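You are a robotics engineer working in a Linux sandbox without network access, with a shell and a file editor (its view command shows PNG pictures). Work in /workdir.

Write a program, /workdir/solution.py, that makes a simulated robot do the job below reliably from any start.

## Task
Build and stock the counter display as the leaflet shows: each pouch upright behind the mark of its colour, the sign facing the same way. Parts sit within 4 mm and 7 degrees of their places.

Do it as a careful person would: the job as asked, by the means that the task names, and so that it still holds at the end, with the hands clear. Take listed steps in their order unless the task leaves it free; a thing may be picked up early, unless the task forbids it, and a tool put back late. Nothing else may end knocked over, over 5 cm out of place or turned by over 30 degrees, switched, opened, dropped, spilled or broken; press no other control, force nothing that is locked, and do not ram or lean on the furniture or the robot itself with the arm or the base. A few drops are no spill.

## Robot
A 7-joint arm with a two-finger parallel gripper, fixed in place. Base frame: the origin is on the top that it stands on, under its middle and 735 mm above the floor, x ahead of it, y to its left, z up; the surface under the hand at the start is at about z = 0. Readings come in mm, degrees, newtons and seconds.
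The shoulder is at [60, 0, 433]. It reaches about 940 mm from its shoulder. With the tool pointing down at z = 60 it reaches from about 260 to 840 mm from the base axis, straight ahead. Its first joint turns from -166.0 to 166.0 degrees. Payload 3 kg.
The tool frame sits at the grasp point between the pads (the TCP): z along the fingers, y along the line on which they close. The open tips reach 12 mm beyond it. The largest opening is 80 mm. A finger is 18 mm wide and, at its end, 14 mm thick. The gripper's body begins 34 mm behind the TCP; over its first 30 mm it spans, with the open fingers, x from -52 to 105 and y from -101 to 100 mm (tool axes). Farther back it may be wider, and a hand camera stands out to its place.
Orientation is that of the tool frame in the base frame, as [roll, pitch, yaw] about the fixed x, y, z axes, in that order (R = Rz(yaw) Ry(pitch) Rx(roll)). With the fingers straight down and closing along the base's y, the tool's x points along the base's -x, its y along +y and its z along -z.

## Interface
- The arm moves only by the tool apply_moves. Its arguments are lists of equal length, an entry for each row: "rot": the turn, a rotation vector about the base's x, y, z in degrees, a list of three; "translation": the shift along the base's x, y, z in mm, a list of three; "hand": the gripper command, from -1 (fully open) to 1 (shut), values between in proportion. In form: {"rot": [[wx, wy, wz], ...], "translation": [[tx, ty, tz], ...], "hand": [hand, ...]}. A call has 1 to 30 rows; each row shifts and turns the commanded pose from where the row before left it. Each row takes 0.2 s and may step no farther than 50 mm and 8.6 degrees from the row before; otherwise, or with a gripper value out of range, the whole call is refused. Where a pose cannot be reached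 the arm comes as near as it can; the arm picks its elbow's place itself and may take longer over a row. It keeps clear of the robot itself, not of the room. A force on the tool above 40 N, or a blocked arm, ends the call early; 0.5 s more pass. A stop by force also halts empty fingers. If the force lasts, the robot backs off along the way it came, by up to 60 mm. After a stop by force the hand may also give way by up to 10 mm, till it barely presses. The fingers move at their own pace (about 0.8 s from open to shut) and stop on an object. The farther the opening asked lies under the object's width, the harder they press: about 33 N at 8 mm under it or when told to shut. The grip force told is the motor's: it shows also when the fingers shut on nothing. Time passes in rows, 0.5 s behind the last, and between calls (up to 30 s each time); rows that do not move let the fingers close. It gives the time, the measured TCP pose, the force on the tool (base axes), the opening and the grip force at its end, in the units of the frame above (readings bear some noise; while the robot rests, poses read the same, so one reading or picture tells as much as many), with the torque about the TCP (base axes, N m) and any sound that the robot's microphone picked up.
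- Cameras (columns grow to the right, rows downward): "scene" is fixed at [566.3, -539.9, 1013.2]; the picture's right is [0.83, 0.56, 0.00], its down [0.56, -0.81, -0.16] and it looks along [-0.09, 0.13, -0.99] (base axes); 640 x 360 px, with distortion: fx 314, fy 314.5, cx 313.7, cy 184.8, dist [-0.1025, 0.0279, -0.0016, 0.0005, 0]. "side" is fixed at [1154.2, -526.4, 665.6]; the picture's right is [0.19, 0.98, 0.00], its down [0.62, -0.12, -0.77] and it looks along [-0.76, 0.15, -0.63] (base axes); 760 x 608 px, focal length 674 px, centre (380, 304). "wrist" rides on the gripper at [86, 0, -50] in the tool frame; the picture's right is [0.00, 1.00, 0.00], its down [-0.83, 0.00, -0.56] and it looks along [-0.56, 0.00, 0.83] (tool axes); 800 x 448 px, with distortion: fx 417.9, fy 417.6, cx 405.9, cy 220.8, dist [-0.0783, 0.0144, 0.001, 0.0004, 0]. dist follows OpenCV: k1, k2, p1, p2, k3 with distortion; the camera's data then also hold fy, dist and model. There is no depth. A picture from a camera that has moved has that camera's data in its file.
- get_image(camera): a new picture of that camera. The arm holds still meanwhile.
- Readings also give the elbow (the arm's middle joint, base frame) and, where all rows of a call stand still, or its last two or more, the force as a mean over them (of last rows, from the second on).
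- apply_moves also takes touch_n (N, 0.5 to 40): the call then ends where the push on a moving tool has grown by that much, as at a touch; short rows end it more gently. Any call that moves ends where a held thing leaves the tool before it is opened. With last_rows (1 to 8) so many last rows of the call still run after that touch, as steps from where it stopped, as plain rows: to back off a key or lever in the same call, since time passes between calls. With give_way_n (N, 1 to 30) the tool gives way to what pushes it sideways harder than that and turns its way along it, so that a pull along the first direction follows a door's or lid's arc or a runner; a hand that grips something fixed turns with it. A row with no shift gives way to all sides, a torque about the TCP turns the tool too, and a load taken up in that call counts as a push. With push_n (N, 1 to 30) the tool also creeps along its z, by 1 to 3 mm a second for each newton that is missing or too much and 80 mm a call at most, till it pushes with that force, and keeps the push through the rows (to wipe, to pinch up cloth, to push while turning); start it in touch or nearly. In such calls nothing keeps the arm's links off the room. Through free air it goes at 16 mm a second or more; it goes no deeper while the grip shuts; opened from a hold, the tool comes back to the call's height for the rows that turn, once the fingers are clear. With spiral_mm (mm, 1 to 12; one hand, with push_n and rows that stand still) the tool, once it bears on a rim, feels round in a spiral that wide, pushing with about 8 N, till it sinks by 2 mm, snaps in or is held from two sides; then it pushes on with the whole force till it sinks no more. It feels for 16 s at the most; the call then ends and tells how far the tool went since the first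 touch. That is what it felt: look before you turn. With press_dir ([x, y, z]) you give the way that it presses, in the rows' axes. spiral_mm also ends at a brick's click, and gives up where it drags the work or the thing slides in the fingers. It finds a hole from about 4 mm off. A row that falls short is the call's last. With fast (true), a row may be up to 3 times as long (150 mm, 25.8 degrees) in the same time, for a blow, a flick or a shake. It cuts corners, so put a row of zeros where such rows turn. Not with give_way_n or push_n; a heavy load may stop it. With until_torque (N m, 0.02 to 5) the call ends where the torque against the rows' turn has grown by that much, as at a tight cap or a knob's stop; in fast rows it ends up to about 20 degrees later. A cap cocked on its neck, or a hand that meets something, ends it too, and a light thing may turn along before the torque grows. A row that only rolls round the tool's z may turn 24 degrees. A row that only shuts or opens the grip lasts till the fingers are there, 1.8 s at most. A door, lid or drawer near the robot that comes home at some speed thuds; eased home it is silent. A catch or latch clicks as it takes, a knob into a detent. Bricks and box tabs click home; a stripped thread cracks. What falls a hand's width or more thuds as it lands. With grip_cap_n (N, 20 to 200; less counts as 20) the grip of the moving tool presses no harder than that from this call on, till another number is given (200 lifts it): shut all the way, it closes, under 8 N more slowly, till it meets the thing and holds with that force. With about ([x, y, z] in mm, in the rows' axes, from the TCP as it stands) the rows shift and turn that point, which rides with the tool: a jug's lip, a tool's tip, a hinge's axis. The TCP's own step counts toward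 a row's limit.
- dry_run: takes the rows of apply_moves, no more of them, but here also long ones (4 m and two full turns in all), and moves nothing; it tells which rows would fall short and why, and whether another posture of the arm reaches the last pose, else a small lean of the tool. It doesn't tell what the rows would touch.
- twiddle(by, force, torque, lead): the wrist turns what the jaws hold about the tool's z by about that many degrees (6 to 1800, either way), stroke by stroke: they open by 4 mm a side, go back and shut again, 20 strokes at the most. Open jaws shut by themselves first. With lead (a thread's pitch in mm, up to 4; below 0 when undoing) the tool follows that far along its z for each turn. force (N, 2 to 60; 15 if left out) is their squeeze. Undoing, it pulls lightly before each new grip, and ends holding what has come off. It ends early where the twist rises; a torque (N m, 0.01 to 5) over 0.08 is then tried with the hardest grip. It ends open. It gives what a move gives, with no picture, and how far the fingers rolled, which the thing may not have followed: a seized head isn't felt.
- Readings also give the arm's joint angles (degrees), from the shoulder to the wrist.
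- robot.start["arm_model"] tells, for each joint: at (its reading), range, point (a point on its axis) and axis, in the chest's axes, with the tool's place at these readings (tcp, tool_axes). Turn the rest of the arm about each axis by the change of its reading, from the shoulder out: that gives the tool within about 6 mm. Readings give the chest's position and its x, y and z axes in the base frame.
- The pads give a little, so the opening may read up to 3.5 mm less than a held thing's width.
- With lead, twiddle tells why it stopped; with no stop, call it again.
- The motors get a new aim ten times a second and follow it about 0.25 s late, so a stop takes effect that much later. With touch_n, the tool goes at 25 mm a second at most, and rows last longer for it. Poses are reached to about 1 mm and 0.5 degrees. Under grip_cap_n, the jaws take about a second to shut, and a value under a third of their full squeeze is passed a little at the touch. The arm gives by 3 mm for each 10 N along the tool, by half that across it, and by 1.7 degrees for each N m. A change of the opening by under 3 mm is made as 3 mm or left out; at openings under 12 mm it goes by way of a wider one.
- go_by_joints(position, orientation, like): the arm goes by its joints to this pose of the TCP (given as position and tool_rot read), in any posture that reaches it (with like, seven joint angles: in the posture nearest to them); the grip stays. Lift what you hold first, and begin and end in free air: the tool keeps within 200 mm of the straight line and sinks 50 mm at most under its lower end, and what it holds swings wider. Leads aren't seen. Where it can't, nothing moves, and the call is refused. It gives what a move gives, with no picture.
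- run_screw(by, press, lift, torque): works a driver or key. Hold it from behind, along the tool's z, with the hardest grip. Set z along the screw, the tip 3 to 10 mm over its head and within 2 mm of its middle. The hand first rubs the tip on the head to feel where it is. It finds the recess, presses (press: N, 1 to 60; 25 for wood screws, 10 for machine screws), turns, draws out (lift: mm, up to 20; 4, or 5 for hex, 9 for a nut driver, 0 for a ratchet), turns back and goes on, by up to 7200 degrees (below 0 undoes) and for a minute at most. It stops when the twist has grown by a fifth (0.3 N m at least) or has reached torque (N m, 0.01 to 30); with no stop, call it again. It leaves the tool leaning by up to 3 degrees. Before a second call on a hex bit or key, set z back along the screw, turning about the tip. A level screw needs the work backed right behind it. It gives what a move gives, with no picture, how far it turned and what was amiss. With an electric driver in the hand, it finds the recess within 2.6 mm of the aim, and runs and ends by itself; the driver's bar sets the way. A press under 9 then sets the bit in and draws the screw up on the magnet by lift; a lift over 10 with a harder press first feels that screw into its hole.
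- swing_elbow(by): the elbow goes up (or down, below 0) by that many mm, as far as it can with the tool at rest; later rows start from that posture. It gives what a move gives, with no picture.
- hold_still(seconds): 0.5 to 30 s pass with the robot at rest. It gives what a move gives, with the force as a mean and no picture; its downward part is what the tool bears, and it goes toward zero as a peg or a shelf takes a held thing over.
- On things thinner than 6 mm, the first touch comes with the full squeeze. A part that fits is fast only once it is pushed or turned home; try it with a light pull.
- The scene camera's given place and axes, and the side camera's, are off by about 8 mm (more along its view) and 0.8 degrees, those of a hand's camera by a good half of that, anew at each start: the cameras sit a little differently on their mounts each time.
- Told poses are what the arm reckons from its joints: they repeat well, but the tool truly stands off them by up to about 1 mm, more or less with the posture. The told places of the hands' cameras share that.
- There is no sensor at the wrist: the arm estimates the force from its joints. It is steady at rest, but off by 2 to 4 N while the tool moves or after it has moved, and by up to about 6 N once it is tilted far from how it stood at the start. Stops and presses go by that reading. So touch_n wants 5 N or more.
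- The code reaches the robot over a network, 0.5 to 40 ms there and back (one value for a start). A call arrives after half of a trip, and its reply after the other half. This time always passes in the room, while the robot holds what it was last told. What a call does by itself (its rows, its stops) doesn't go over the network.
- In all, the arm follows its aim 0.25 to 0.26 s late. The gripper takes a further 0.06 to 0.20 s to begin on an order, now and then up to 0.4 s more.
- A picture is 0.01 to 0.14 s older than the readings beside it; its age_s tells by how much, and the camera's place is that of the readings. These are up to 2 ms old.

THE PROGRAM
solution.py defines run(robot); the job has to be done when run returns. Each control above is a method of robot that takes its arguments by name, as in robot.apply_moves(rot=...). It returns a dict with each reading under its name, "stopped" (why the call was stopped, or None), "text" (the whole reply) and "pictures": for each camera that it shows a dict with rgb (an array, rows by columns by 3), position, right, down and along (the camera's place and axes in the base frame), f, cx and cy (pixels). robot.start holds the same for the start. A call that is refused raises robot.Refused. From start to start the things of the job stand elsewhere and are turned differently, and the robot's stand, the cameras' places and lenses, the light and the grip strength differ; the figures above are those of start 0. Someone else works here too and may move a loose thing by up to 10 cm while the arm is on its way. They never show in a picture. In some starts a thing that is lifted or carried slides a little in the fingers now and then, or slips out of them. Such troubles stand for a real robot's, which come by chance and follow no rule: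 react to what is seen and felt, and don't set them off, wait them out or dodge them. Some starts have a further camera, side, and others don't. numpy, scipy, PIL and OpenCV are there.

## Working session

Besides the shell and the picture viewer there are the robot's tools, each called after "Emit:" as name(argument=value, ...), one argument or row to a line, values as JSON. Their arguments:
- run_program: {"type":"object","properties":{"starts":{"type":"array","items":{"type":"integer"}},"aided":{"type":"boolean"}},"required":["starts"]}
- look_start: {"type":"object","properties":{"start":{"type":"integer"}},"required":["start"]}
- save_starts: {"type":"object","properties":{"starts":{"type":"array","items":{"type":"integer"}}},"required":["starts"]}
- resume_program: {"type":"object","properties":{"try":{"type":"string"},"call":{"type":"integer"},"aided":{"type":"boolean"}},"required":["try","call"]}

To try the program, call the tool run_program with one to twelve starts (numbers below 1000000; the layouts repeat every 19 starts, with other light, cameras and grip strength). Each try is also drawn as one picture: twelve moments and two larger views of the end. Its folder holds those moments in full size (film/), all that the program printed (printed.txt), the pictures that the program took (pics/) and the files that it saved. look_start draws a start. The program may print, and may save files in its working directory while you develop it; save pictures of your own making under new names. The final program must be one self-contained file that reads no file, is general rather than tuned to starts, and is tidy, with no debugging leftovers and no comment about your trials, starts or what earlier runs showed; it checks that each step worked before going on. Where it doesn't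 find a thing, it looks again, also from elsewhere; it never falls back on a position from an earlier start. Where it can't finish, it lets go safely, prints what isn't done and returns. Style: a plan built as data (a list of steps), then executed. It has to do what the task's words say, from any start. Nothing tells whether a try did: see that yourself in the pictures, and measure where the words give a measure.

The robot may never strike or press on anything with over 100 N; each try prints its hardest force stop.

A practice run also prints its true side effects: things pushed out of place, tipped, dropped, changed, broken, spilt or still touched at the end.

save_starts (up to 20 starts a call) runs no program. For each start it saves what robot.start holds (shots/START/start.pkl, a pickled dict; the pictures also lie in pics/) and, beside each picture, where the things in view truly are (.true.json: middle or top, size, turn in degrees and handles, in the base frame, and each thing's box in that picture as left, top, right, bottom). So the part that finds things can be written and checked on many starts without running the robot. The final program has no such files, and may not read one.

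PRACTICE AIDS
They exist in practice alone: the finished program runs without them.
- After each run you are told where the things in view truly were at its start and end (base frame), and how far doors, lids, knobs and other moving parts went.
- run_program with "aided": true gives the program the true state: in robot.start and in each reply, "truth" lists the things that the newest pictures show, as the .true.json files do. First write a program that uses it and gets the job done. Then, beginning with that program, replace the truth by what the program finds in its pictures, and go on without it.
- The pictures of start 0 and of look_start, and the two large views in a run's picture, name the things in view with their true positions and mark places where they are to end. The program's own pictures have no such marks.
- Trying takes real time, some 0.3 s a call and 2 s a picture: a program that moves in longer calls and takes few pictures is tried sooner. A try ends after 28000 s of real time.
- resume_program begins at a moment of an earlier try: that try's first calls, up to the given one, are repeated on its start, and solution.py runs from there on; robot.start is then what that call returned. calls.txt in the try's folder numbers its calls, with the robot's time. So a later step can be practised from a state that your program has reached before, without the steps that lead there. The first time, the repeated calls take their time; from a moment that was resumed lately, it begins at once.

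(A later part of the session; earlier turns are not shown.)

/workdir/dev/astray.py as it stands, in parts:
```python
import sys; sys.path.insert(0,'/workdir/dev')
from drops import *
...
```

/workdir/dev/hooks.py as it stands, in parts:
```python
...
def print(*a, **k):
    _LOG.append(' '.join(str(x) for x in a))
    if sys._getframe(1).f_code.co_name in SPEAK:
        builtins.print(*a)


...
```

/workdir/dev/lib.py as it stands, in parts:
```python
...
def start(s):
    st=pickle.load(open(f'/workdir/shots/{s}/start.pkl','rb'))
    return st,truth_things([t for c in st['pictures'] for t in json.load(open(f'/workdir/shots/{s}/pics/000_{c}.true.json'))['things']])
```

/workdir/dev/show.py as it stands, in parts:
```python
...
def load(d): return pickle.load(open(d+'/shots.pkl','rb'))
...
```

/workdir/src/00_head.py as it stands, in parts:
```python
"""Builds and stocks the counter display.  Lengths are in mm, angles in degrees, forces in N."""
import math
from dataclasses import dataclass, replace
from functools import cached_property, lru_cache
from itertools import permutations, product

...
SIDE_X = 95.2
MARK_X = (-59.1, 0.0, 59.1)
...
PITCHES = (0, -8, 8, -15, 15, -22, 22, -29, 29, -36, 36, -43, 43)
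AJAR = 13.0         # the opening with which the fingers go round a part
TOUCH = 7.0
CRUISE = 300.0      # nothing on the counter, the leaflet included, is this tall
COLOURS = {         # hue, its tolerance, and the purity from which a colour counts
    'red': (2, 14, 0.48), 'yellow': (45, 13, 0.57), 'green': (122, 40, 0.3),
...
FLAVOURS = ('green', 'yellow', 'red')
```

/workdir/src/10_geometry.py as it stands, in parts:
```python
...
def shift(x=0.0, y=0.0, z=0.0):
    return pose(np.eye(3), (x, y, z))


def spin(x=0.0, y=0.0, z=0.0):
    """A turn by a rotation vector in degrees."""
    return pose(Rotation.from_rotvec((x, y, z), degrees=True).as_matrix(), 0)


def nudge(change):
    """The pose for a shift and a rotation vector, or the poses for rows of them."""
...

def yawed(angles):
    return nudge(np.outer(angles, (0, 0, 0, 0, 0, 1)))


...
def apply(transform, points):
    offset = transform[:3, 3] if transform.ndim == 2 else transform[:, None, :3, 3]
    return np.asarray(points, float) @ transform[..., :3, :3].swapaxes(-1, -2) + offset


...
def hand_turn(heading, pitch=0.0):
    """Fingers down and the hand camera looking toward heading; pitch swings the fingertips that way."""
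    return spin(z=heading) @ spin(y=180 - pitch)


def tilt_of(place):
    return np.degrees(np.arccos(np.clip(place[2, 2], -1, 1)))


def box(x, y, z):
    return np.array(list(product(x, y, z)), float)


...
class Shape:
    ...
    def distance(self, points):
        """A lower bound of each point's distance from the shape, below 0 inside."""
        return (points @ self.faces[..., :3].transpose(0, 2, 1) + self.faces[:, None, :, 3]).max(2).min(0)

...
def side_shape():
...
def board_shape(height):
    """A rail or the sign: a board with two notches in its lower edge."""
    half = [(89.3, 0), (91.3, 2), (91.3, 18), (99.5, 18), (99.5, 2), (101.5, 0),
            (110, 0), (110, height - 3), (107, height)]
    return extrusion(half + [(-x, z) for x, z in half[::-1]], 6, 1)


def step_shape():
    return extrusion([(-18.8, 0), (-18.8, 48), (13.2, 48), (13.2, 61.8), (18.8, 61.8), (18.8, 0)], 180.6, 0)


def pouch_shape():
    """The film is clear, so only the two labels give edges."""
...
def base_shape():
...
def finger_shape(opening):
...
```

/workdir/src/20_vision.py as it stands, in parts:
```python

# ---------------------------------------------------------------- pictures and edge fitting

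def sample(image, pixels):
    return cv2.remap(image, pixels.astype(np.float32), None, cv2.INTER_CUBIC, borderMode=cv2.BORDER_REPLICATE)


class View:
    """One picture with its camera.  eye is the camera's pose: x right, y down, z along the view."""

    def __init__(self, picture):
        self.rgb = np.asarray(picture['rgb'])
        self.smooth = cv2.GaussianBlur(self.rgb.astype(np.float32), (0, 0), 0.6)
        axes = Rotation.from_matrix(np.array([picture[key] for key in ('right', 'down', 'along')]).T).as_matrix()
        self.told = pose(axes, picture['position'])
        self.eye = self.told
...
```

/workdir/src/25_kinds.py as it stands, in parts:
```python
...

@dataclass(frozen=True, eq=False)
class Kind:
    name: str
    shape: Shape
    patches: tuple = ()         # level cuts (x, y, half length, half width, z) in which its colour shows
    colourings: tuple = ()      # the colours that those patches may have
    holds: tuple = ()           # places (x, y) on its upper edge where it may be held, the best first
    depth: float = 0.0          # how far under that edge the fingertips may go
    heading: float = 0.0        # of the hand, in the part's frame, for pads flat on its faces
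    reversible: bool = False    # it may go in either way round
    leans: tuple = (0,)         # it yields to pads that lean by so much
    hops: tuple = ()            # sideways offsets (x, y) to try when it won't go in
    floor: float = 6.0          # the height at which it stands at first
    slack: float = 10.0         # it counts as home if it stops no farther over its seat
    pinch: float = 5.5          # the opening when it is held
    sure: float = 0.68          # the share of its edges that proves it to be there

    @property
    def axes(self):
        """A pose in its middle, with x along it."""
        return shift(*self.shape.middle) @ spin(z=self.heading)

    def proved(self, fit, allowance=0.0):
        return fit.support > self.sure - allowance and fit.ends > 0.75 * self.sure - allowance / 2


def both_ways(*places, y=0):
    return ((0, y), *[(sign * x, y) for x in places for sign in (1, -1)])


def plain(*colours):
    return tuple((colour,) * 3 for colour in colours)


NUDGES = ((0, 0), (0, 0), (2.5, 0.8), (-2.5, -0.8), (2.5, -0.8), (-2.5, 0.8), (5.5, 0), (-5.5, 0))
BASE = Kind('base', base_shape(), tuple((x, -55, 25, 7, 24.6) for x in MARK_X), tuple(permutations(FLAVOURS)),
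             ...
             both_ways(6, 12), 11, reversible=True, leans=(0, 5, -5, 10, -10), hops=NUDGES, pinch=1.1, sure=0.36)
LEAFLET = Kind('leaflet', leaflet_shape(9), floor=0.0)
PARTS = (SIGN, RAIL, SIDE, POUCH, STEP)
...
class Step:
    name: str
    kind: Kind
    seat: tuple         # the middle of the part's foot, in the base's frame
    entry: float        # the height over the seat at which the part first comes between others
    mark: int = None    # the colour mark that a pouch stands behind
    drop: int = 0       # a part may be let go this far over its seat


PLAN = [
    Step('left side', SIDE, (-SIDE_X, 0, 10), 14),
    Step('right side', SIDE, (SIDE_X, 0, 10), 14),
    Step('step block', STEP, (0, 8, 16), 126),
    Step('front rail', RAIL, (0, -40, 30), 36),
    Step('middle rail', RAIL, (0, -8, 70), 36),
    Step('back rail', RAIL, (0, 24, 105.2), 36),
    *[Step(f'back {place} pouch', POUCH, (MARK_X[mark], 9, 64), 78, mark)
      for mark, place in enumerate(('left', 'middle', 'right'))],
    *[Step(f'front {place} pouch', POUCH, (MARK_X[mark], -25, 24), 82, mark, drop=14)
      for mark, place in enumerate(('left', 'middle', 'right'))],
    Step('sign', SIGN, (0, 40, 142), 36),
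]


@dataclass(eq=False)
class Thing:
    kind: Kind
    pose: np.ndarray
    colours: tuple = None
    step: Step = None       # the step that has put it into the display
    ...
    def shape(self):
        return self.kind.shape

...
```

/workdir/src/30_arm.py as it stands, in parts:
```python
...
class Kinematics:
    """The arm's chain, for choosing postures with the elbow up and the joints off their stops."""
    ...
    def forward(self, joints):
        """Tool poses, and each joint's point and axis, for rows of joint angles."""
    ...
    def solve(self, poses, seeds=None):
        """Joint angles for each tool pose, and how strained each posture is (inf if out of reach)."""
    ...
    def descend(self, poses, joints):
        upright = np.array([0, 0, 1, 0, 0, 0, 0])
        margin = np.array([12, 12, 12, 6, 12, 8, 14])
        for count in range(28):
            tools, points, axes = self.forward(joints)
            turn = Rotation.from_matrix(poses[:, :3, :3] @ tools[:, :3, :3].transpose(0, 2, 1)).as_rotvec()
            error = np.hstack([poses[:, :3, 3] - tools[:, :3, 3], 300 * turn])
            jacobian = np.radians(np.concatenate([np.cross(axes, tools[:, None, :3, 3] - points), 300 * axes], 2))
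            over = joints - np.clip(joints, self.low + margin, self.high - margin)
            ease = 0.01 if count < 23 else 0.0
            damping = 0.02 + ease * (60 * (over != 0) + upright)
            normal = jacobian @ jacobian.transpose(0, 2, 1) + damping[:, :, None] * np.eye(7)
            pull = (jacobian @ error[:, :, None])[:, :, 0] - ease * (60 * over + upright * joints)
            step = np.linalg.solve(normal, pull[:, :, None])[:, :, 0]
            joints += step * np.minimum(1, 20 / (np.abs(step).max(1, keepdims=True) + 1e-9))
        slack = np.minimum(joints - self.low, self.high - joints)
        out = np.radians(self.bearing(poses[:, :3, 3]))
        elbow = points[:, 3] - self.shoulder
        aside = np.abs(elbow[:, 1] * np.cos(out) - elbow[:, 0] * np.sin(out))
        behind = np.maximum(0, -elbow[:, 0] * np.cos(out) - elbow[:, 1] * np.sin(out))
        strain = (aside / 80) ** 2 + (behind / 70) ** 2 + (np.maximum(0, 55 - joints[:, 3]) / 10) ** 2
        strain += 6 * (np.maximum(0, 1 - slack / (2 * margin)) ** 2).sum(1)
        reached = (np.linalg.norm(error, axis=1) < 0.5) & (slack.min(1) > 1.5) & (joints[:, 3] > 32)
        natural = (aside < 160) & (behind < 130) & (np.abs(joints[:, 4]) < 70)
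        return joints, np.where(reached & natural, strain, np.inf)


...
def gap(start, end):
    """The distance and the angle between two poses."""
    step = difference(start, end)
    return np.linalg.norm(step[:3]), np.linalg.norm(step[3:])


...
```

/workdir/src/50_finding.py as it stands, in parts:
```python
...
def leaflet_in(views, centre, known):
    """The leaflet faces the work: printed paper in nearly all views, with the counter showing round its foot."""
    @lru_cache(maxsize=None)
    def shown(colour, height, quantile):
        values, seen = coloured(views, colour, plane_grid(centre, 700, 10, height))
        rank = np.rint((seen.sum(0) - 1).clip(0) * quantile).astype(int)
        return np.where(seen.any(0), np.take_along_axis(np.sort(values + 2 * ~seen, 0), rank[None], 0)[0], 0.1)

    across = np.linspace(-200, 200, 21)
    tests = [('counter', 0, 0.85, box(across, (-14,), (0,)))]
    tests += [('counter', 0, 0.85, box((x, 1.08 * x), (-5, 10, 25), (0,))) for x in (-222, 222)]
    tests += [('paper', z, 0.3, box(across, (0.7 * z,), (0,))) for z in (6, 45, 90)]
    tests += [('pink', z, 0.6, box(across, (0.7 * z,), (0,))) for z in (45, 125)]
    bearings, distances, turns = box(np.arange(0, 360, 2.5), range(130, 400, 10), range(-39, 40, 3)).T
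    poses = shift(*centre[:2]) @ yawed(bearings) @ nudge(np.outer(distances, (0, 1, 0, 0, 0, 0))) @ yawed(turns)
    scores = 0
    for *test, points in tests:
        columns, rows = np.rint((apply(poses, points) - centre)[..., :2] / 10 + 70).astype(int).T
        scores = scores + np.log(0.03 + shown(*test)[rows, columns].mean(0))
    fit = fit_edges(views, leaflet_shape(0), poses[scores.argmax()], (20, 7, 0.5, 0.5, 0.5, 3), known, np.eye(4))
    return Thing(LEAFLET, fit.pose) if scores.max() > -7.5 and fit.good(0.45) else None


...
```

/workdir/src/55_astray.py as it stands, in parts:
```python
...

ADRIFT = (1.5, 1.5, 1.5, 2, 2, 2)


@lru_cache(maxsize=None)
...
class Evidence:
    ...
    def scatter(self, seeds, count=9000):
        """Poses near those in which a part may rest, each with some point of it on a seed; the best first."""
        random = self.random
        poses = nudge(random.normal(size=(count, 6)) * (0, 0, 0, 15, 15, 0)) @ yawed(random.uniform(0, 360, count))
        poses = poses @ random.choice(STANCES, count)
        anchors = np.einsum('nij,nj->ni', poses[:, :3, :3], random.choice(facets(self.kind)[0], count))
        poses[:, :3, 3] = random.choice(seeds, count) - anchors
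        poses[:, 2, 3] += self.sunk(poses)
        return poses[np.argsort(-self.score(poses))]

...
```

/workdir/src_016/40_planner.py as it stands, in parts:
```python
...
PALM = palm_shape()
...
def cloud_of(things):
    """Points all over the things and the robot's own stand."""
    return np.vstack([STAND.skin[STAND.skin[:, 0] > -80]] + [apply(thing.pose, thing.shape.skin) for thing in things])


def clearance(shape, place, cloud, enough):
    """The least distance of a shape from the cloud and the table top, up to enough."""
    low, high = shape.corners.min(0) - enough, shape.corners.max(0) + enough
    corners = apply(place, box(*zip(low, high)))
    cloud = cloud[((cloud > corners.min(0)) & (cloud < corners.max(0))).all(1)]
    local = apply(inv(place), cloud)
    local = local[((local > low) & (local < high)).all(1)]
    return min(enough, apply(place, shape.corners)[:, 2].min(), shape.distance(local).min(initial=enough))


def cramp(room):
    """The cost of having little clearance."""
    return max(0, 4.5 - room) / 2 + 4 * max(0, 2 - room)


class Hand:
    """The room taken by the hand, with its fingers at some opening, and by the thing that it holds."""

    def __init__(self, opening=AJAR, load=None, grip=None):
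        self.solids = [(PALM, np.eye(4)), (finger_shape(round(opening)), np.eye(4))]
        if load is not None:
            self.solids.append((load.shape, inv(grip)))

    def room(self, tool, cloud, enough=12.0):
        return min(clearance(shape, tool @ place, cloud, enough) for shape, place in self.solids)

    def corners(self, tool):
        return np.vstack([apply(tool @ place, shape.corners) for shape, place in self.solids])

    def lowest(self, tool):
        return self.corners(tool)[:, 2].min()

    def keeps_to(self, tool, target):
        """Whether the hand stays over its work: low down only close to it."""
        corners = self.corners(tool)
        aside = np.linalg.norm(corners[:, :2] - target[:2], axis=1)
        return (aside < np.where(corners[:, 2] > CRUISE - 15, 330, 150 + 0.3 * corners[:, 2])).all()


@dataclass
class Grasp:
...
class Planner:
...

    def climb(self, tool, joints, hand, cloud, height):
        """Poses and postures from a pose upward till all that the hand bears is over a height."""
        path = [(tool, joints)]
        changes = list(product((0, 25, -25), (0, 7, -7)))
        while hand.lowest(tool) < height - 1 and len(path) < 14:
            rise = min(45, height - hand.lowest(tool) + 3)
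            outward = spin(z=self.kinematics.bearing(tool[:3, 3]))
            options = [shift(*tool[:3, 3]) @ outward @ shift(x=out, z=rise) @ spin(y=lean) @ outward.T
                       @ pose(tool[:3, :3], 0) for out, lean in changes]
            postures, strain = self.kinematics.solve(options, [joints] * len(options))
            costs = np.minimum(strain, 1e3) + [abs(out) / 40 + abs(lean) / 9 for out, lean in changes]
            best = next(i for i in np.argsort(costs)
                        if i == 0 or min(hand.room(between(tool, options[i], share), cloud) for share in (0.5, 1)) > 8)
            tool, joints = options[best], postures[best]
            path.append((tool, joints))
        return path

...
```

```bash
cd /workdir; python3 - <<'E'
import sys; sys.path.insert(0,'/workdir/dev'); from ed import *
sub('00_head.py',"AJAR = 13.0         # the opening with which the fingers go round a part\n","LEANS = (0, 5, -5, 10, -10)\n")
sub('00_head.py',"import math\nfrom dataclasses","import math\nfrom collections import Counter, defaultdict\nfrom dataclasses")
sub('00_head.py',"from itertools import permutations, product","from itertools import islice, permutations, product")
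sub('10_geometry.py','''def yawed(angles):
    return nudge(np.outer(angles, (0, 0, 0, 0, 0, 1)))
''','''def nudges(axis, amounts):
    """Poses for shifts along an axis (0 to 2) or turns about it (3 to 5)."""
    return nudge(np.outer(amounts, np.eye(6)[axis]))
''')
sub('50_finding.py',"@ yawed(bearings) @ nudge(np.outer(distances, (0, 1, 0, 0, 0, 0))) @ yawed(turns)","@ nudges(5, bearings) @ nudges(1, distances) @ nudges(5, turns)")
sub('55_astray.py',"yawed(random.uniform(0, 360, count))","nudges(5, random.uniform(0, 360, count))")
sub('55_astray.py',"ADRIFT = (1.5, 1.5, 1.5, 2, 2, 2)\n\n","")
sub('10_geometry.py','''def tilt_of(place):
    return np.degrees(np.arccos(np.clip(place[2, 2], -1, 1)))
''','''def tilt_of(place):
    return np.degrees(np.arccos(np.clip(place[..., 2, 2], -1, 1)))
''')
sub('20_vision.py',"# ---------------------------------------------------------------- pictures and edge fitting\n",'''# ---------------------------------------------------------------- pictures and edge fitting

# Doubts for edge fits: shifts along and turns about the x, y and z of a part or, for a held one, of the tool.
STILL = (1.5, 1.5, 0.6, 0.3, 0.3, 0.7)
ACROSS = (0.3, 1.2, 0.4, 0.3, 0.3, 0.7)
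SEATED = (1.5, 1.5, 1.5, 1.5, 1, 1)
ADRIFT = (1.5, 1.5, 1.5, 2, 2, 2)
ROUGH = (7, 7, 10, 1.2, 1.2, 3)
FIRM = (0.8, 1.2, 0.6, 0.4, 0.4, 0.4)
SLID = (3, 1.2, 6, 0.6, 4, 0.5)
SWUNG = (3, 1.2, 6, 0.6, 14, 0.5)
TWISTED = (3, 3, 3, 6, 5, 4)

''')
cut('25_kinds.py',"@dataclass(frozen=True, eq=False)\nclass Kind","    @property\n    def axes",'''@dataclass(frozen=True, eq=False)
class Kind:
    name: str
    shape: Shape
    patches: tuple = ()         # level cuts (x, y, half length, half width, z) in which its colour shows
    colourings: tuple = ()      # the colours that those patches may have
    floor: float = 6.0          # the height at which it stands at first
    sure: float = 0.68          # the share of its edges that proves it to be there
    holds: tuple = ()           # places (x, y) on its upper edge where it may be held, the best first
    depth: float = 0.0          # how far under that edge the fingertips may go
    heading: float = 0.0        # of the hand, in the part's frame, for pads flat on its faces
    thickness: float = 5.5      # the opening when it is held there
    ajar: float = 13.0          # the opening with which the fingers go round it
    reversible: bool = False    # it may go in either way round
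    hops: tuple = ()            # sideways offsets (x, y) to try when it won't go in
    slack: float = 10.0         # it counts as home if it stops no farther over its seat
    spans: tuple = ()           # where it may be pinched if it has fallen: (x, y, z, axis, width)
    stances: tuple = ()         # how it may be set down: (cost, turn about x, turn about y)

''')
cut('25_kinds.py',"NUDGES = ","LEAFLET = Kind",'''def board_spans(height):
    return tuple((x, 0, height / 2, axis, width) for axis, width in ((2, height), (1, 6))
                 for x in (0, 35, -35, 70, -70))


NUDGES = ((0, 0), (0, 0), (2.5, 0.8), (-2.5, -0.8), (2.5, -0.8), (-2.5, 0.8), (5.5, 0), (-5.5, 0))
BOARD_STANCES = ((0, 0, 0), (3, 0, 90), (3, 0, -90), (FLAT, 90, 0), (FLAT, -90, 0))
BASE = Kind('base', base_shape(), tuple((x, -55, 25, 7, 24.6) for x in MARK_X), tuple(permutations(FLAVOURS)),
            floor=0.0)
SIDE = Kind('side', side_shape(), ((0, 0, 3, 51, 30), (0, 21, 3, 30, 75), (0, 40, 3, 12, 125)), plain('card'),
            holds=tuple((0, y) for y in (42, 34, 24, 12, 4)), depth=34, heading=90, slack=6,
            hops=2 * both_ways(0.3, 0.1, 0.6) + both_ways(1, 1.5),
            spans=((0, 42, 150, 1, 22), *[(0, y, z, 0, 6) for y, z in ((42, 140), (44, 85), (44, 10), (0, 10), (-44, 20), (2, 85))]),
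            stances=((0, 0, 0), (3, -90, 0), (FLAT, 0, 90), (FLAT, 0, -90)))
STEP = Kind('step block', step_shape(), ((0, 0, 89, 17, 46), (0, 16, 89, 3, 60)), plain('blue'),
            holds=both_ways(12, 24, 32, 38, y=16), depth=12, slack=5,
            hops=((0, 0), (0, 0), (-0.1, 0), (0, 0.8), (-0.1, -0.8), (0, 1.5), (0, -1.5)),
            spans=tuple((x, *span) for x in (0, 35, -35, 70, -70) for span in (
                (-10, 24, 2, 48), (16, 30.9, 2, 61.8), (0, 10, 1, 37.6), (0, 38, 1, 37.6))),
            stances=BOARD_STANCES)
RAIL = Kind('rail', board_shape(36), ((0, 0, 108, 3, 34), (0, 0, 108, 3, 24)), plain('pink'),
            holds=both_ways(8, 16, 24, 34), depth=24, reversible=True, hops=NUDGES,
            spans=board_spans(36), stances=BOARD_STANCES)
SIGN = Kind('sign', board_shape(68), ((0, 0, 108, 3, 66), (0, 0, 108, 3, 54)), plain('yellow'),
            holds=both_ways(8, 16, 24), depth=30, hops=NUDGES, spans=board_spans(68), stances=BOARD_STANCES)
POUCH = Kind('pouch', pouch_shape(), ((0, 0, 21, 3, 76), (0, 0, 21, 7, 64)), plain(*FLAVOURS), sure=0.38,
             holds=both_ways(6, 12), depth=11, thickness=1.1, ajar=9, reversible=True,
             hops=((0, 0), (0, 0), (0, 1.5), (0, -1.5), (2, 0), (-2, 0), (0, 2.5), (0, -2.5)),
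             spans=((0, 0, 54, 0, 55), (0, 0, 44, 0, 55), (0, 0, 25, 0, 55), (0, 0, 46, 1, 21), (0, 0, 20, 1, 21)),
             stances=((0, 0, 0), (0.5, 8, 0), (0.5, -8, 0), (5, 0, 90), (5, 0, -90), (FLAT, 90, 0), (FLAT, -90, 0)))
''')
sub('00_head.py',"TOUCH = 7.0\n","TOUCH = 7.0\nFLAT = 14.0         # the cost of laying a part down, after which it has to be stood up yet\n")
cut('25_kinds.py',"    mark: int = None","@dataclass(eq=False)\nclass Thing",'''    mark: int = None    # the colour mark that a pouch stands behind
    berth: float = 0.0  # how far it keeps along x from its neighbour on the way in
    drop: int = 0       # it may be let go this far over its seat


def row_of_pouches(row, y, z, drop):
    return [Step(f'{row} {place} pouch', POUCH, (MARK_X[mark], y, z), 92, mark, 2 * (mark - 1), drop)
            for mark, place in ((1, 'middle'), (0, 'left'), (2, 'right'))]


PLAN = [
    Step('left side', SIDE, (-SIDE_X, 0, 10), 14),
    Step('right side', SIDE, (SIDE_X, 0, 10), 14),
    Step('step block', STEP, (0, 8, 16), 126),
    Step('front rail', RAIL, (0, -40, 30), 36),
    Step('middle rail', RAIL, (0, -8, 70), 36),
    Step('back rail', RAIL, (0, 24, 105.2), 36),
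    *row_of_pouches('back', 8.3, 64, drop=0),
    *row_of_pouches('front', -24.3, 24, drop=14),
    Step('sign', SIGN, (0, 40, 142), 36),
]


''')
sub('30_arm.py',"(np.abs(joints[:, 4]) < 70)","(np.abs(joints[:, 4]) < 115)")
sub('30_arm.py',"        strain += 6 * (np.maximum(0, 1 - slack","        strain += (np.maximum(0, np.abs(joints[:, 4]) - 55) / 30) ** 2\n        strain += 6 * (np.maximum(0, 1 - slack")

cut('40_planner.py',"def clearance(","    def climb(",'''def clearance(shape, place, cloud, enough):
    """The least distance of a shape from the cloud and the counter, up to enough."""
    low, high = shape.corners.min(0) - enough, shape.corners.max(0) + enough
    corners = apply(place, box(*zip(low, high)))
    cloud = cloud[((cloud > corners.min(0)) & (cloud < corners.max(0))).all(1)]
    local = apply(inv(place), cloud)
    local = local[((local > low) & (local < high)).all(1)]
    return min(enough, apply(place, shape.corners)[:, 2].min(), shape.distance(local).min(initial=enough))


def cramp(room):
    """The cost of having little clearance."""
    return max(0, 4.5 - room) / 2 + 4 * max(0, 2 - room)


class Hand:
    """The room taken by the hand, with its fingers at some opening, and by the thing that it holds."""

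    def __init__(self, opening, load=None, grip=None):
        self.solids = [(PALM, np.eye(4)), (finger_shape(round(opening)), np.eye(4))]
        if load is not None:
            self.solids.append((load.shape, inv(grip)))

    def room(self, tool, cloud, enough=12.0):
        return min(clearance(shape, tool @ place, cloud, enough) for shape, place in self.solids)

    def corners(self, tool):
        return np.concatenate([apply(tool @ place, shape.corners) for shape, place in self.solids], -2)

    def lowest(self, tool):
        return self.corners(tool)[..., 2].min(-1)

    def keeps_to(self, tool, target):
        """Whether the hand stays over its work: low down only close to it."""
        corners = self.corners(tool)
        aside = np.linalg.norm(corners[:, :2] - target[:2], axis=1)
        return (aside < np.where(corners[:, 2] > CRUISE - 15, 330, 150 + 0.3 * corners[:, 2])).all()


@dataclass
class Grasp:
    grip: np.ndarray            # the tool in the part's frame, once it is held
    width: float                # the opening then
    ajar: float                 # the opening with which the fingers go round the part
    depth: float                # how far the fingertips go past it
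    way: np.ndarray             # the direction from which the hand comes, in the part's frame
    lean: float = 0.0           # how the pads lean against the part as they shut
    cost: float = 0.0
    spare: float = 0.0          # by how much the fingers may stop short
    seat: np.ndarray = None     # the part in the base's frame as it is let go; None if it is to be set down first

    def pick(self, place, back=0.0):
        return place @ shift(*back * self.way) @ self.grip @ spin(x=self.lean)


@lru_cache(maxsize=None)
def grasps_of(kind):
    """The ways to hold a part by its upper edge, with the pads well on it and the palm clear of it; the best first."""
    pad = np.array([(x, 0, z) for x in np.linspace(-8, 8, 5) for z in np.linspace(-7, 11.5, 12)])
    skin, grasps = kind.shape.skin, []
    for (rank, hold), flip, pitch in product(enumerate(kind.holds), (0, 180), PITCHES):
        column = apply(shift(*hold) @ spin(z=kind.heading), box((-5, 5), (0,), np.arange(30, 170, 0.5)))
        top = column[kind.shape.distance(column) < 0.01, 2].max()
        turn = hand_turn(kind.heading + flip, pitch)
        tip = apply(turn, box((-9, 9), (0,), (12,)))[:, 2].min()
        for lift in np.arange(0, kind.depth - 3.5, 3.5):
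            grip = shift(*hold, top - kind.depth + lift - tip) @ turn
            covered = (kind.shape.distance(apply(grip, pad)) < 0.01).mean()
            if covered > 0.2 and PALM.distance(apply(inv(grip), skin)).min() > 4:
                cost = (pitch / 17) ** 2 + 0.08 * rank + 4 * (1 - covered) + 0.06 * lift + 8 * (covered < 0.33)
                cost += 0.1 * abs(hold[0]) * (kind is POUCH)
                grasps += [Grasp(grip, kind.thickness, kind.ajar, kind.depth, np.array([0, 0, 1.0]), lean,
                                 cost + abs(lean) * (0.6 if kind is POUCH else 1.2)) for lean in LEANS]
    return sorted(grasps, key=lambda grasp: grasp.cost)


def rests(kind, grips):
    """For each stance, the part's pose over the origin and, for each grip, the cost of setting it down so."""
    for cost, x, y in kind.stances:
        corners = apply(spin(x, y), kind.shape.hull)
        rest = shift(*-apply(spin(x, y), kind.shape.middle)[:2], -corners[:, 2].min()) @ spin(x, y)
        rest = shift(z=12 * (cost == FLAT)) @ rest
        tools = rest @ grips
        pitch = 180 - tilt_of(tools)
        yield rest, np.where((pitch < 95) & (Hand(60).lowest(tools) > 6), cost + (pitch / 55) ** 2, np.inf)


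def pinches_of(thing):
    """The ways to take a fallen part with the fingertips so that it can be set down better; the best first."""
    kind = thing.kind
    span, angle, flip, lean, aside, deep = box(range(len(kind.spans)), range(0, 360, 8), (0, 180), (0, 10, -10, 20, -20),
                                               (0, 5, -5), (0.5, 1.5, 3, 5, 8, 12)).T
    *centre, axis, width = np.array(kind.spans)[span.astype(int)].T
    frames = nudge(np.c_[np.transpose(centre), np.array([(0, 0, 90), (0, 0, 0), (90, 0, 0)])[axis.astype(int)]])
    skew = width * np.abs(np.sin(np.radians(lean)))
    grips = frames @ nudges(4, angle) @ nudges(5, flip) @ nudges(3, lean) @ nudges(0, aside) @ nudges(2, deep + skew / 2 - 12)
    pitch = 180 - tilt_of(thing.pose @ grips)
    chosen = np.flatnonzero((pitch < 50) & (deep + skew < 20) & ((width > 10) | (deep > 7) & (lean == 0)))
    chosen = chosen[Hand(0).lowest(thing.pose @ grips[chosen]) > 0.7]
    costs = (pitch / 28) ** 2 + (lean / 9) ** 2 + 0.08 * np.abs(aside) + 3 / (0.5 + deep)
    costs += (np.linalg.norm(np.transpose(centre) - kind.shape.middle, axis=1) / 90) ** 2
    costs = costs[chosen] + np.min([cost for _, cost in rests(kind, grips[chosen])], 0)
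    for cost, i in sorted(zip(costs, chosen)):
        ajar, near = min(80, width[i] + 16), apply(inv(grips[i]), kind.shape.skin)
        if np.isfinite(cost) and PALM.distance(near).min() > 4 and finger_shape(round(width[i] + 7)).distance(near).min() > 0:
            yield Grasp(grips[i], width[i], ajar, 16 + deep[i], -grips[i][:3, 2], cost=cost, spare=deep[i] + 1)


class Planner:
    def __init__(self, kinematics):
        self.kinematics = kinematics

    def strains(self, tools, withdrawn, cloud):
        """The arm's strain in going to and fro between poses; inf where the wrist comes too close to something."""
        joints, strain = self.kinematics.solve(tools)
        fit = np.flatnonzero(np.isfinite(strain))
        if len(fit):
            wrists = self.kinematics.forward(joints[fit])[1][:, 5]
            room = np.minimum(cKDTree(cloud).query(wrists)[0], wrists[:, 2])
            farther = self.kinematics.solve(np.asarray(withdrawn)[fit], joints[fit])[1]
            strain[fit] = np.where(room > 90, np.maximum(strain[fit], farther), np.inf)
        return strain

    @staticmethod
    def seatings(grasp, step, base, cloud, least):
        """The ways to set a part that is held so into its seat with the hand clear of the display."""
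        hand = Hand(step.kind.ajar - 3.5)
        for turn in (0, 180) if step.kind.reversible else (0,):
            seat = shift(*step.seat) @ spin(z=turn)
            room = hand.room(base @ shift(z=step.drop) @ seat @ grasp.grip, cloud)
            if room > least:
                drop = next(drop for drop in range(step.drop + 1) if drop == step.drop
                            or hand.room(base @ shift(z=drop) @ seat @ grasp.grip, cloud) > 1.5)
                yield replace(grasp, seat=shift(z=drop) @ seat, cost=grasp.cost + 0.1 * drop + cramp(room))

    def seatable(self, grasps, step, base, cloud, least=1.5):
        """Those of the grasps with which the arm can seat the part, with that in their costs."""
        grasps = [seating for grasp in grasps for seating in self.seatings(grasp, step, base, cloud, least)]
        seated = np.array([base @ grasp.seat @ grasp.grip for grasp in grasps])
        strains = self.strains(seated, shift(z=step.entry + 25) @ seated, cloud) if grasps else ()
        return [replace(grasp, cost=grasp.cost + strain) for grasp, strain in zip(grasps, strains) if np.isfinite(strain)]

    def cheapest(self, grasps, place, cloud, failed, finish=list):
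        """The best grasp that the arm reaches with the hand clear, unlike those that failed, or None."""
        grasps, best = iter(grasps), None
        for _ in range(40):
            batch = list(islice(grasps, 150))
            if not batch or best and batch[0].cost > best.cost - 1:
                break
            picks = [grasp.pick(place) for grasp in batch]
            costs = self.strains(picks, [grasp.pick(place, grasp.depth + 18) for grasp in batch], cloud)
            costs += [grasp.cost + sum(6 * (np.linalg.norm(gap(grip, grasp.grip)) < 16) for grip in failed) for grasp in batch]
            for i in np.argsort(costs):
                if costs[i] >= (best.cost - 0.5 if best else np.inf):
                    break
                grasp, hand = batch[i], Hand(batch[i].ajar)
                room = min(hand.room(picks[i], cloud), hand.room(grasp.pick(place, grasp.depth + 18), cloud))
                options = finish([replace(grasp, cost=costs[i] + cramp(room + 3 * (grasp.spare > 0)))]) if room > 0.5 else []
                best = min(options + [best] * bool(best), key=lambda option: option.cost, default=None)
        return best

    def choose(self, thing, step, base, others, failed=()):
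        """The best grasp that serves to take a part and to seat it or, failing that, to stand it up; or None."""
        cloud, grasps = cloud_of(others), grasps_of(thing.kind)
        if thing.astray:
            grasps = (replace(grasp, ajar=grasp.ajar + 7) for grasp in grasps
                      if tilt_of(grasp.pick(thing.pose)) > 85 and Hand(20).lowest(grasp.pick(thing.pose)) > 1)
        best = self.cheapest(grasps, thing.pose, cloud, failed, lambda batch: self.seatable(batch, step, base, cloud))
        return best or self.cheapest(pinches_of(thing), thing.pose, cloud, failed) if thing.astray else best

    def parkings(self, part, grasp, ground, cloud):
        """Poses on bare counter where the held part can be let go, with their costs, the cheapest first.

        ground holds points on the counter and how far each is from anything but bare counter.
        """
        points, free = ground
        cloud = np.vstack([cloud] + [points[free == 0] + (0, 0, z) for z in (6, 26)])
        spots = np.flatnonzero((free > 35) & (np.abs(points[:, :2] - points[0, :2]) % 40 < 1).all(1))
        crowding = np.maximum(0, 190 - cKDTree(cloud[cloud[:, 2] > 30]).query(points[spots] + (0, 0, 40))[0]) / 40
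        spots, crowding = spots[np.argsort(crowding)[:90]], np.sort(crowding)[:90]
        stances = [(rest, cost[0]) for rest, cost in rests(part.kind, grasp.grip[None]) if np.isfinite(cost[0])]
        options = [(shift(*points[spot]) @ spin(z=yaw) @ rest, cost + extra) for rest, cost in stances
                   for spot, extra in zip(spots, crowding) for yaw in range(0, 360, 30)]
        if not options:
            return
        places, costs = map(np.array, zip(*options))
        costs += self.strains(places @ grasp.grip, places @ shift(*50 * grasp.way) @ grasp.grip, cloud)
        hand, cells = Hand(grasp.ajar), cKDTree(points)
        for cost, i in sorted(zip(costs, range(len(costs)))):
            foot = apply(places[i], part.shape.skin) * (1, 1, 0)
            if np.isfinite(cost) and free[cells.query(foot)[1]].min() > 20 and all(
                    hand.room(places[i] @ shift(*back * grasp.way) @ grasp.grip, cloud) > 6 for back in (0, 50)):
                yield places[i], cost

    def park(self, part, grasp, step, base, others, ground):
        """The pose in which to set the held part down so that it is easily taken anew, or None."""
        tried, best = [], (np.inf, None)
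        for place, cost in self.parkings(part, grasp, ground, cloud_of(others)):
            if len(tried) > (7 if best[1] is not None else 24) or cost > best[0] - 3:
                break
            if all(np.linalg.norm(np.multiply(gap(place, other), (1, 3))) > 120 for other in tried):
                tried.append(place)
                sequel = self.choose(replace(part, pose=place, astray=True), step, base, others)
                cost += 100 if sequel is None else sequel.cost + FLAT * (sequel.seat is None)
                best = min(best, (cost, place), key=lambda option: option[0])
        return best[1]

''')
E
cat > /tmp/t.py <<'E'
import sys; sys.path.insert(0,'/workdir/dev')
from lib import *
st,_=start(0); K=Kinematics(st)
for pitch in (50,65,80,90):
  for r in (350,450,550,650,750):
    out=[]
    for h in range(0,360,30):
      T=np.array([shift(r,0,140)@hand_turn(h,pitch)@spin(z=f) for f in (0,180)])
      j,s=K.solve(T); out.append('/'.join('%3.0f'%x if np.isfinite(x) else '  -' for x in s))
    print(pitch,r,' '.join(out))
E
python3 /tmp/t.py
```

```text
50 350   -/  -   -/  -   3/  3   1/  1   0/  0   0/  0   0/  0   0/  0   -/  0   -/  1   -/  3   -/  -
50 450   -/  -   -/  -   2/  -   1/  1   0/  0   0/  0   0/  0   1/  0   -/  0   -/  1   -/  2   -/  -
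50 550   -/  -   -/  -   2/  -   1/  1   0/  0   0/  0   0/  0   1/  0   -/  0   -/  1   -/  2   -/  -
50 650   -/  -   -/  -   1/  -   1/  1   1/  1   0/  0   0/  0   2/  0   -/  1   -/  1   -/  1   -/  -
50 750   -/  -   -/  5   1/  1   1/  1   5/  4   -/  -   -/  -   -/  -   -/  5   -/  1   -/  1   -/  -
65 350   -/  -   -/  -   3/  3   2/  2   1/  1   0/  0   0/  0   1/  0   -/  1   -/  2   -/  3   -/  -
65 450   -/  -   -/  -   3/  -   1/  1   1/  1   0/  0   0/  0   1/  0   -/  1   -/  1   -/  3   -/  -
65 550   -/  -   -/  -   3/  -   1/  1   1/  1   0/  0   0/  0   2/  0   -/  1   -/  1   -/  3   -/  -
65 650   -/  -   -/  -   2/  -   1/  1   1/  1   -/  -   -/  -   -/  -   -/  1   -/  1   -/  2   -/  -
65 750   -/  -   -/  -   2/  -   1/  1   -/  -   -/  -   -/  -   -/  -   -/  -   -/  1   -/  2   -/  -
80 350   -/  -   -/  -   5/  -   3/  3   2/  2   1/  1   0/  0   1/  1   -/  2   -/  3   -/  5   -/  -
80 450   -/  -   -/  -   4/  -   2/  2   2/  2   1/  1   0/  0   1/  1   -/  2   -/  2   -/  4   -/  -
80 550   -/  -   -/  -   4/  -   2/  2   1/  1   1/  1   0/  0   2/  1   -/  1   -/  2   -/  4   -/  -
80 650   -/  -   -/  -   3/  -   2/  2   1/  1   -/  -   -/  -   -/  -   -/  1   -/  2   -/  3   -/  -
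80 750   -/  -   -/  -   3/  3   2/  2   -/  -   -/  -   -/  -   -/  -   -/  -   -/  2   -/  3   -/  -
90 350   -/  -   -/  -   -/  -   4/  4   2/  2   1/  1   0/  0   1/  1   -/  2   -/  4   -/  -   -/  -
90 450   -/  -   -/  -   5/  -   3/  3   2/  2   1/  1   0/  0   1/  1   -/  2   -/  3   -/  5   -/  -
90 550   -/  -   -/  -   4/  -   3/  3   2/  2   1/  1   -/  -   2/  1   -/  2   -/  3   -/  4   -/  -
90 650   -/  -   -/  -   4/  -   2/  2   4/  4   -/  -   -/  -   -/  -   -/  5   -/  2   -/  4   -/  -
90 750   -/  -   -/  -   4/  4   2/  2   -/  -   -/  -   -/  -   -/  -   -/  -   -/  2   -/  4   -/  -
```

```bash
cd /workdir; python3 - <<'E'
import re,glob,numpy as np
for n in (3,2,1):
    v=[]
    for f in glob.glob('runs/01[56]_start*/log.txt'):
        for l in open(f):
            m=re.search(r"fit fit \['pouch'\] v\[([\d, ]+)\].* s=([\d.]+) n=(\d+) ends=([\d.]+)",l)
            if m and len(m[1].split(','))==n: v.append((float(m[2]),float(m[4]),int(m[3])))
    v=np.array(v); print(n,len(v)); print(np.percentile(v,(0,2,5,10,25,50,90),axis=0).T.round(2))
v=[]
for f in glob.glob('runs/01[56]_start*/log.txt'):
    for l in open(f):
        m=re.search(r"fit judge \['pouch'\] v\[([\d, ]+)\].* s=([\d.]+) n=(\d+) ends=([\d.]+)",l)
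        if m: v.append((float(m[2]),float(m[4]),int(m[3])))
v=np.array(v); print('judge',len(v)); print(np.percentile(v,(0,2,5,10,25,50,90),axis=0).T.round(2))
E
```

```text
3 277
[[2.600e-01 2.900e-01 3.100e-01 4.500e-01 5.800e-01 6.500e-01 7.700e-01]
 [6.000e-02 1.700e-01 2.900e-01 4.400e-01 5.500e-01 6.500e-01 8.300e-01]
 [4.800e+01 7.152e+01 8.600e+01 8.760e+01 9.300e+01 9.900e+01 1.080e+02]]
2 75
[[ 0.2   0.28  0.48  0.54  0.6   0.67  0.84]
 [ 0.    0.21  0.29  0.37  0.45  0.48  0.83]
 [69.   69.   69.   69.   69.   69.   82.  ]]
1 147
[[1.1e-01 3.3e-01 4.1e-01 4.9e-01 5.6e-01 6.7e-01 8.6e-01]
 [0.0e+00 0.0e+00 5.0e-02 1.7e-01 4.1e-01 5.9e-01 9.2e-01]
 [3.3e+01 3.3e+01 3.3e+01 3.3e+01 5.1e+01 7.2e+01 7.2e+01]]
judge 209
[[6.000e-02 3.800e-01 4.400e-01 5.300e-01 6.200e-01 7.100e-01 8.900e-01]
 [2.000e-02 2.900e-01 3.600e-01 4.100e-01 5.400e-01 6.600e-01 8.600e-01]
 [1.800e+01 2.932e+01 3.140e+01 3.300e+01 4.800e+01 6.000e+01 9.320e+01]]
```

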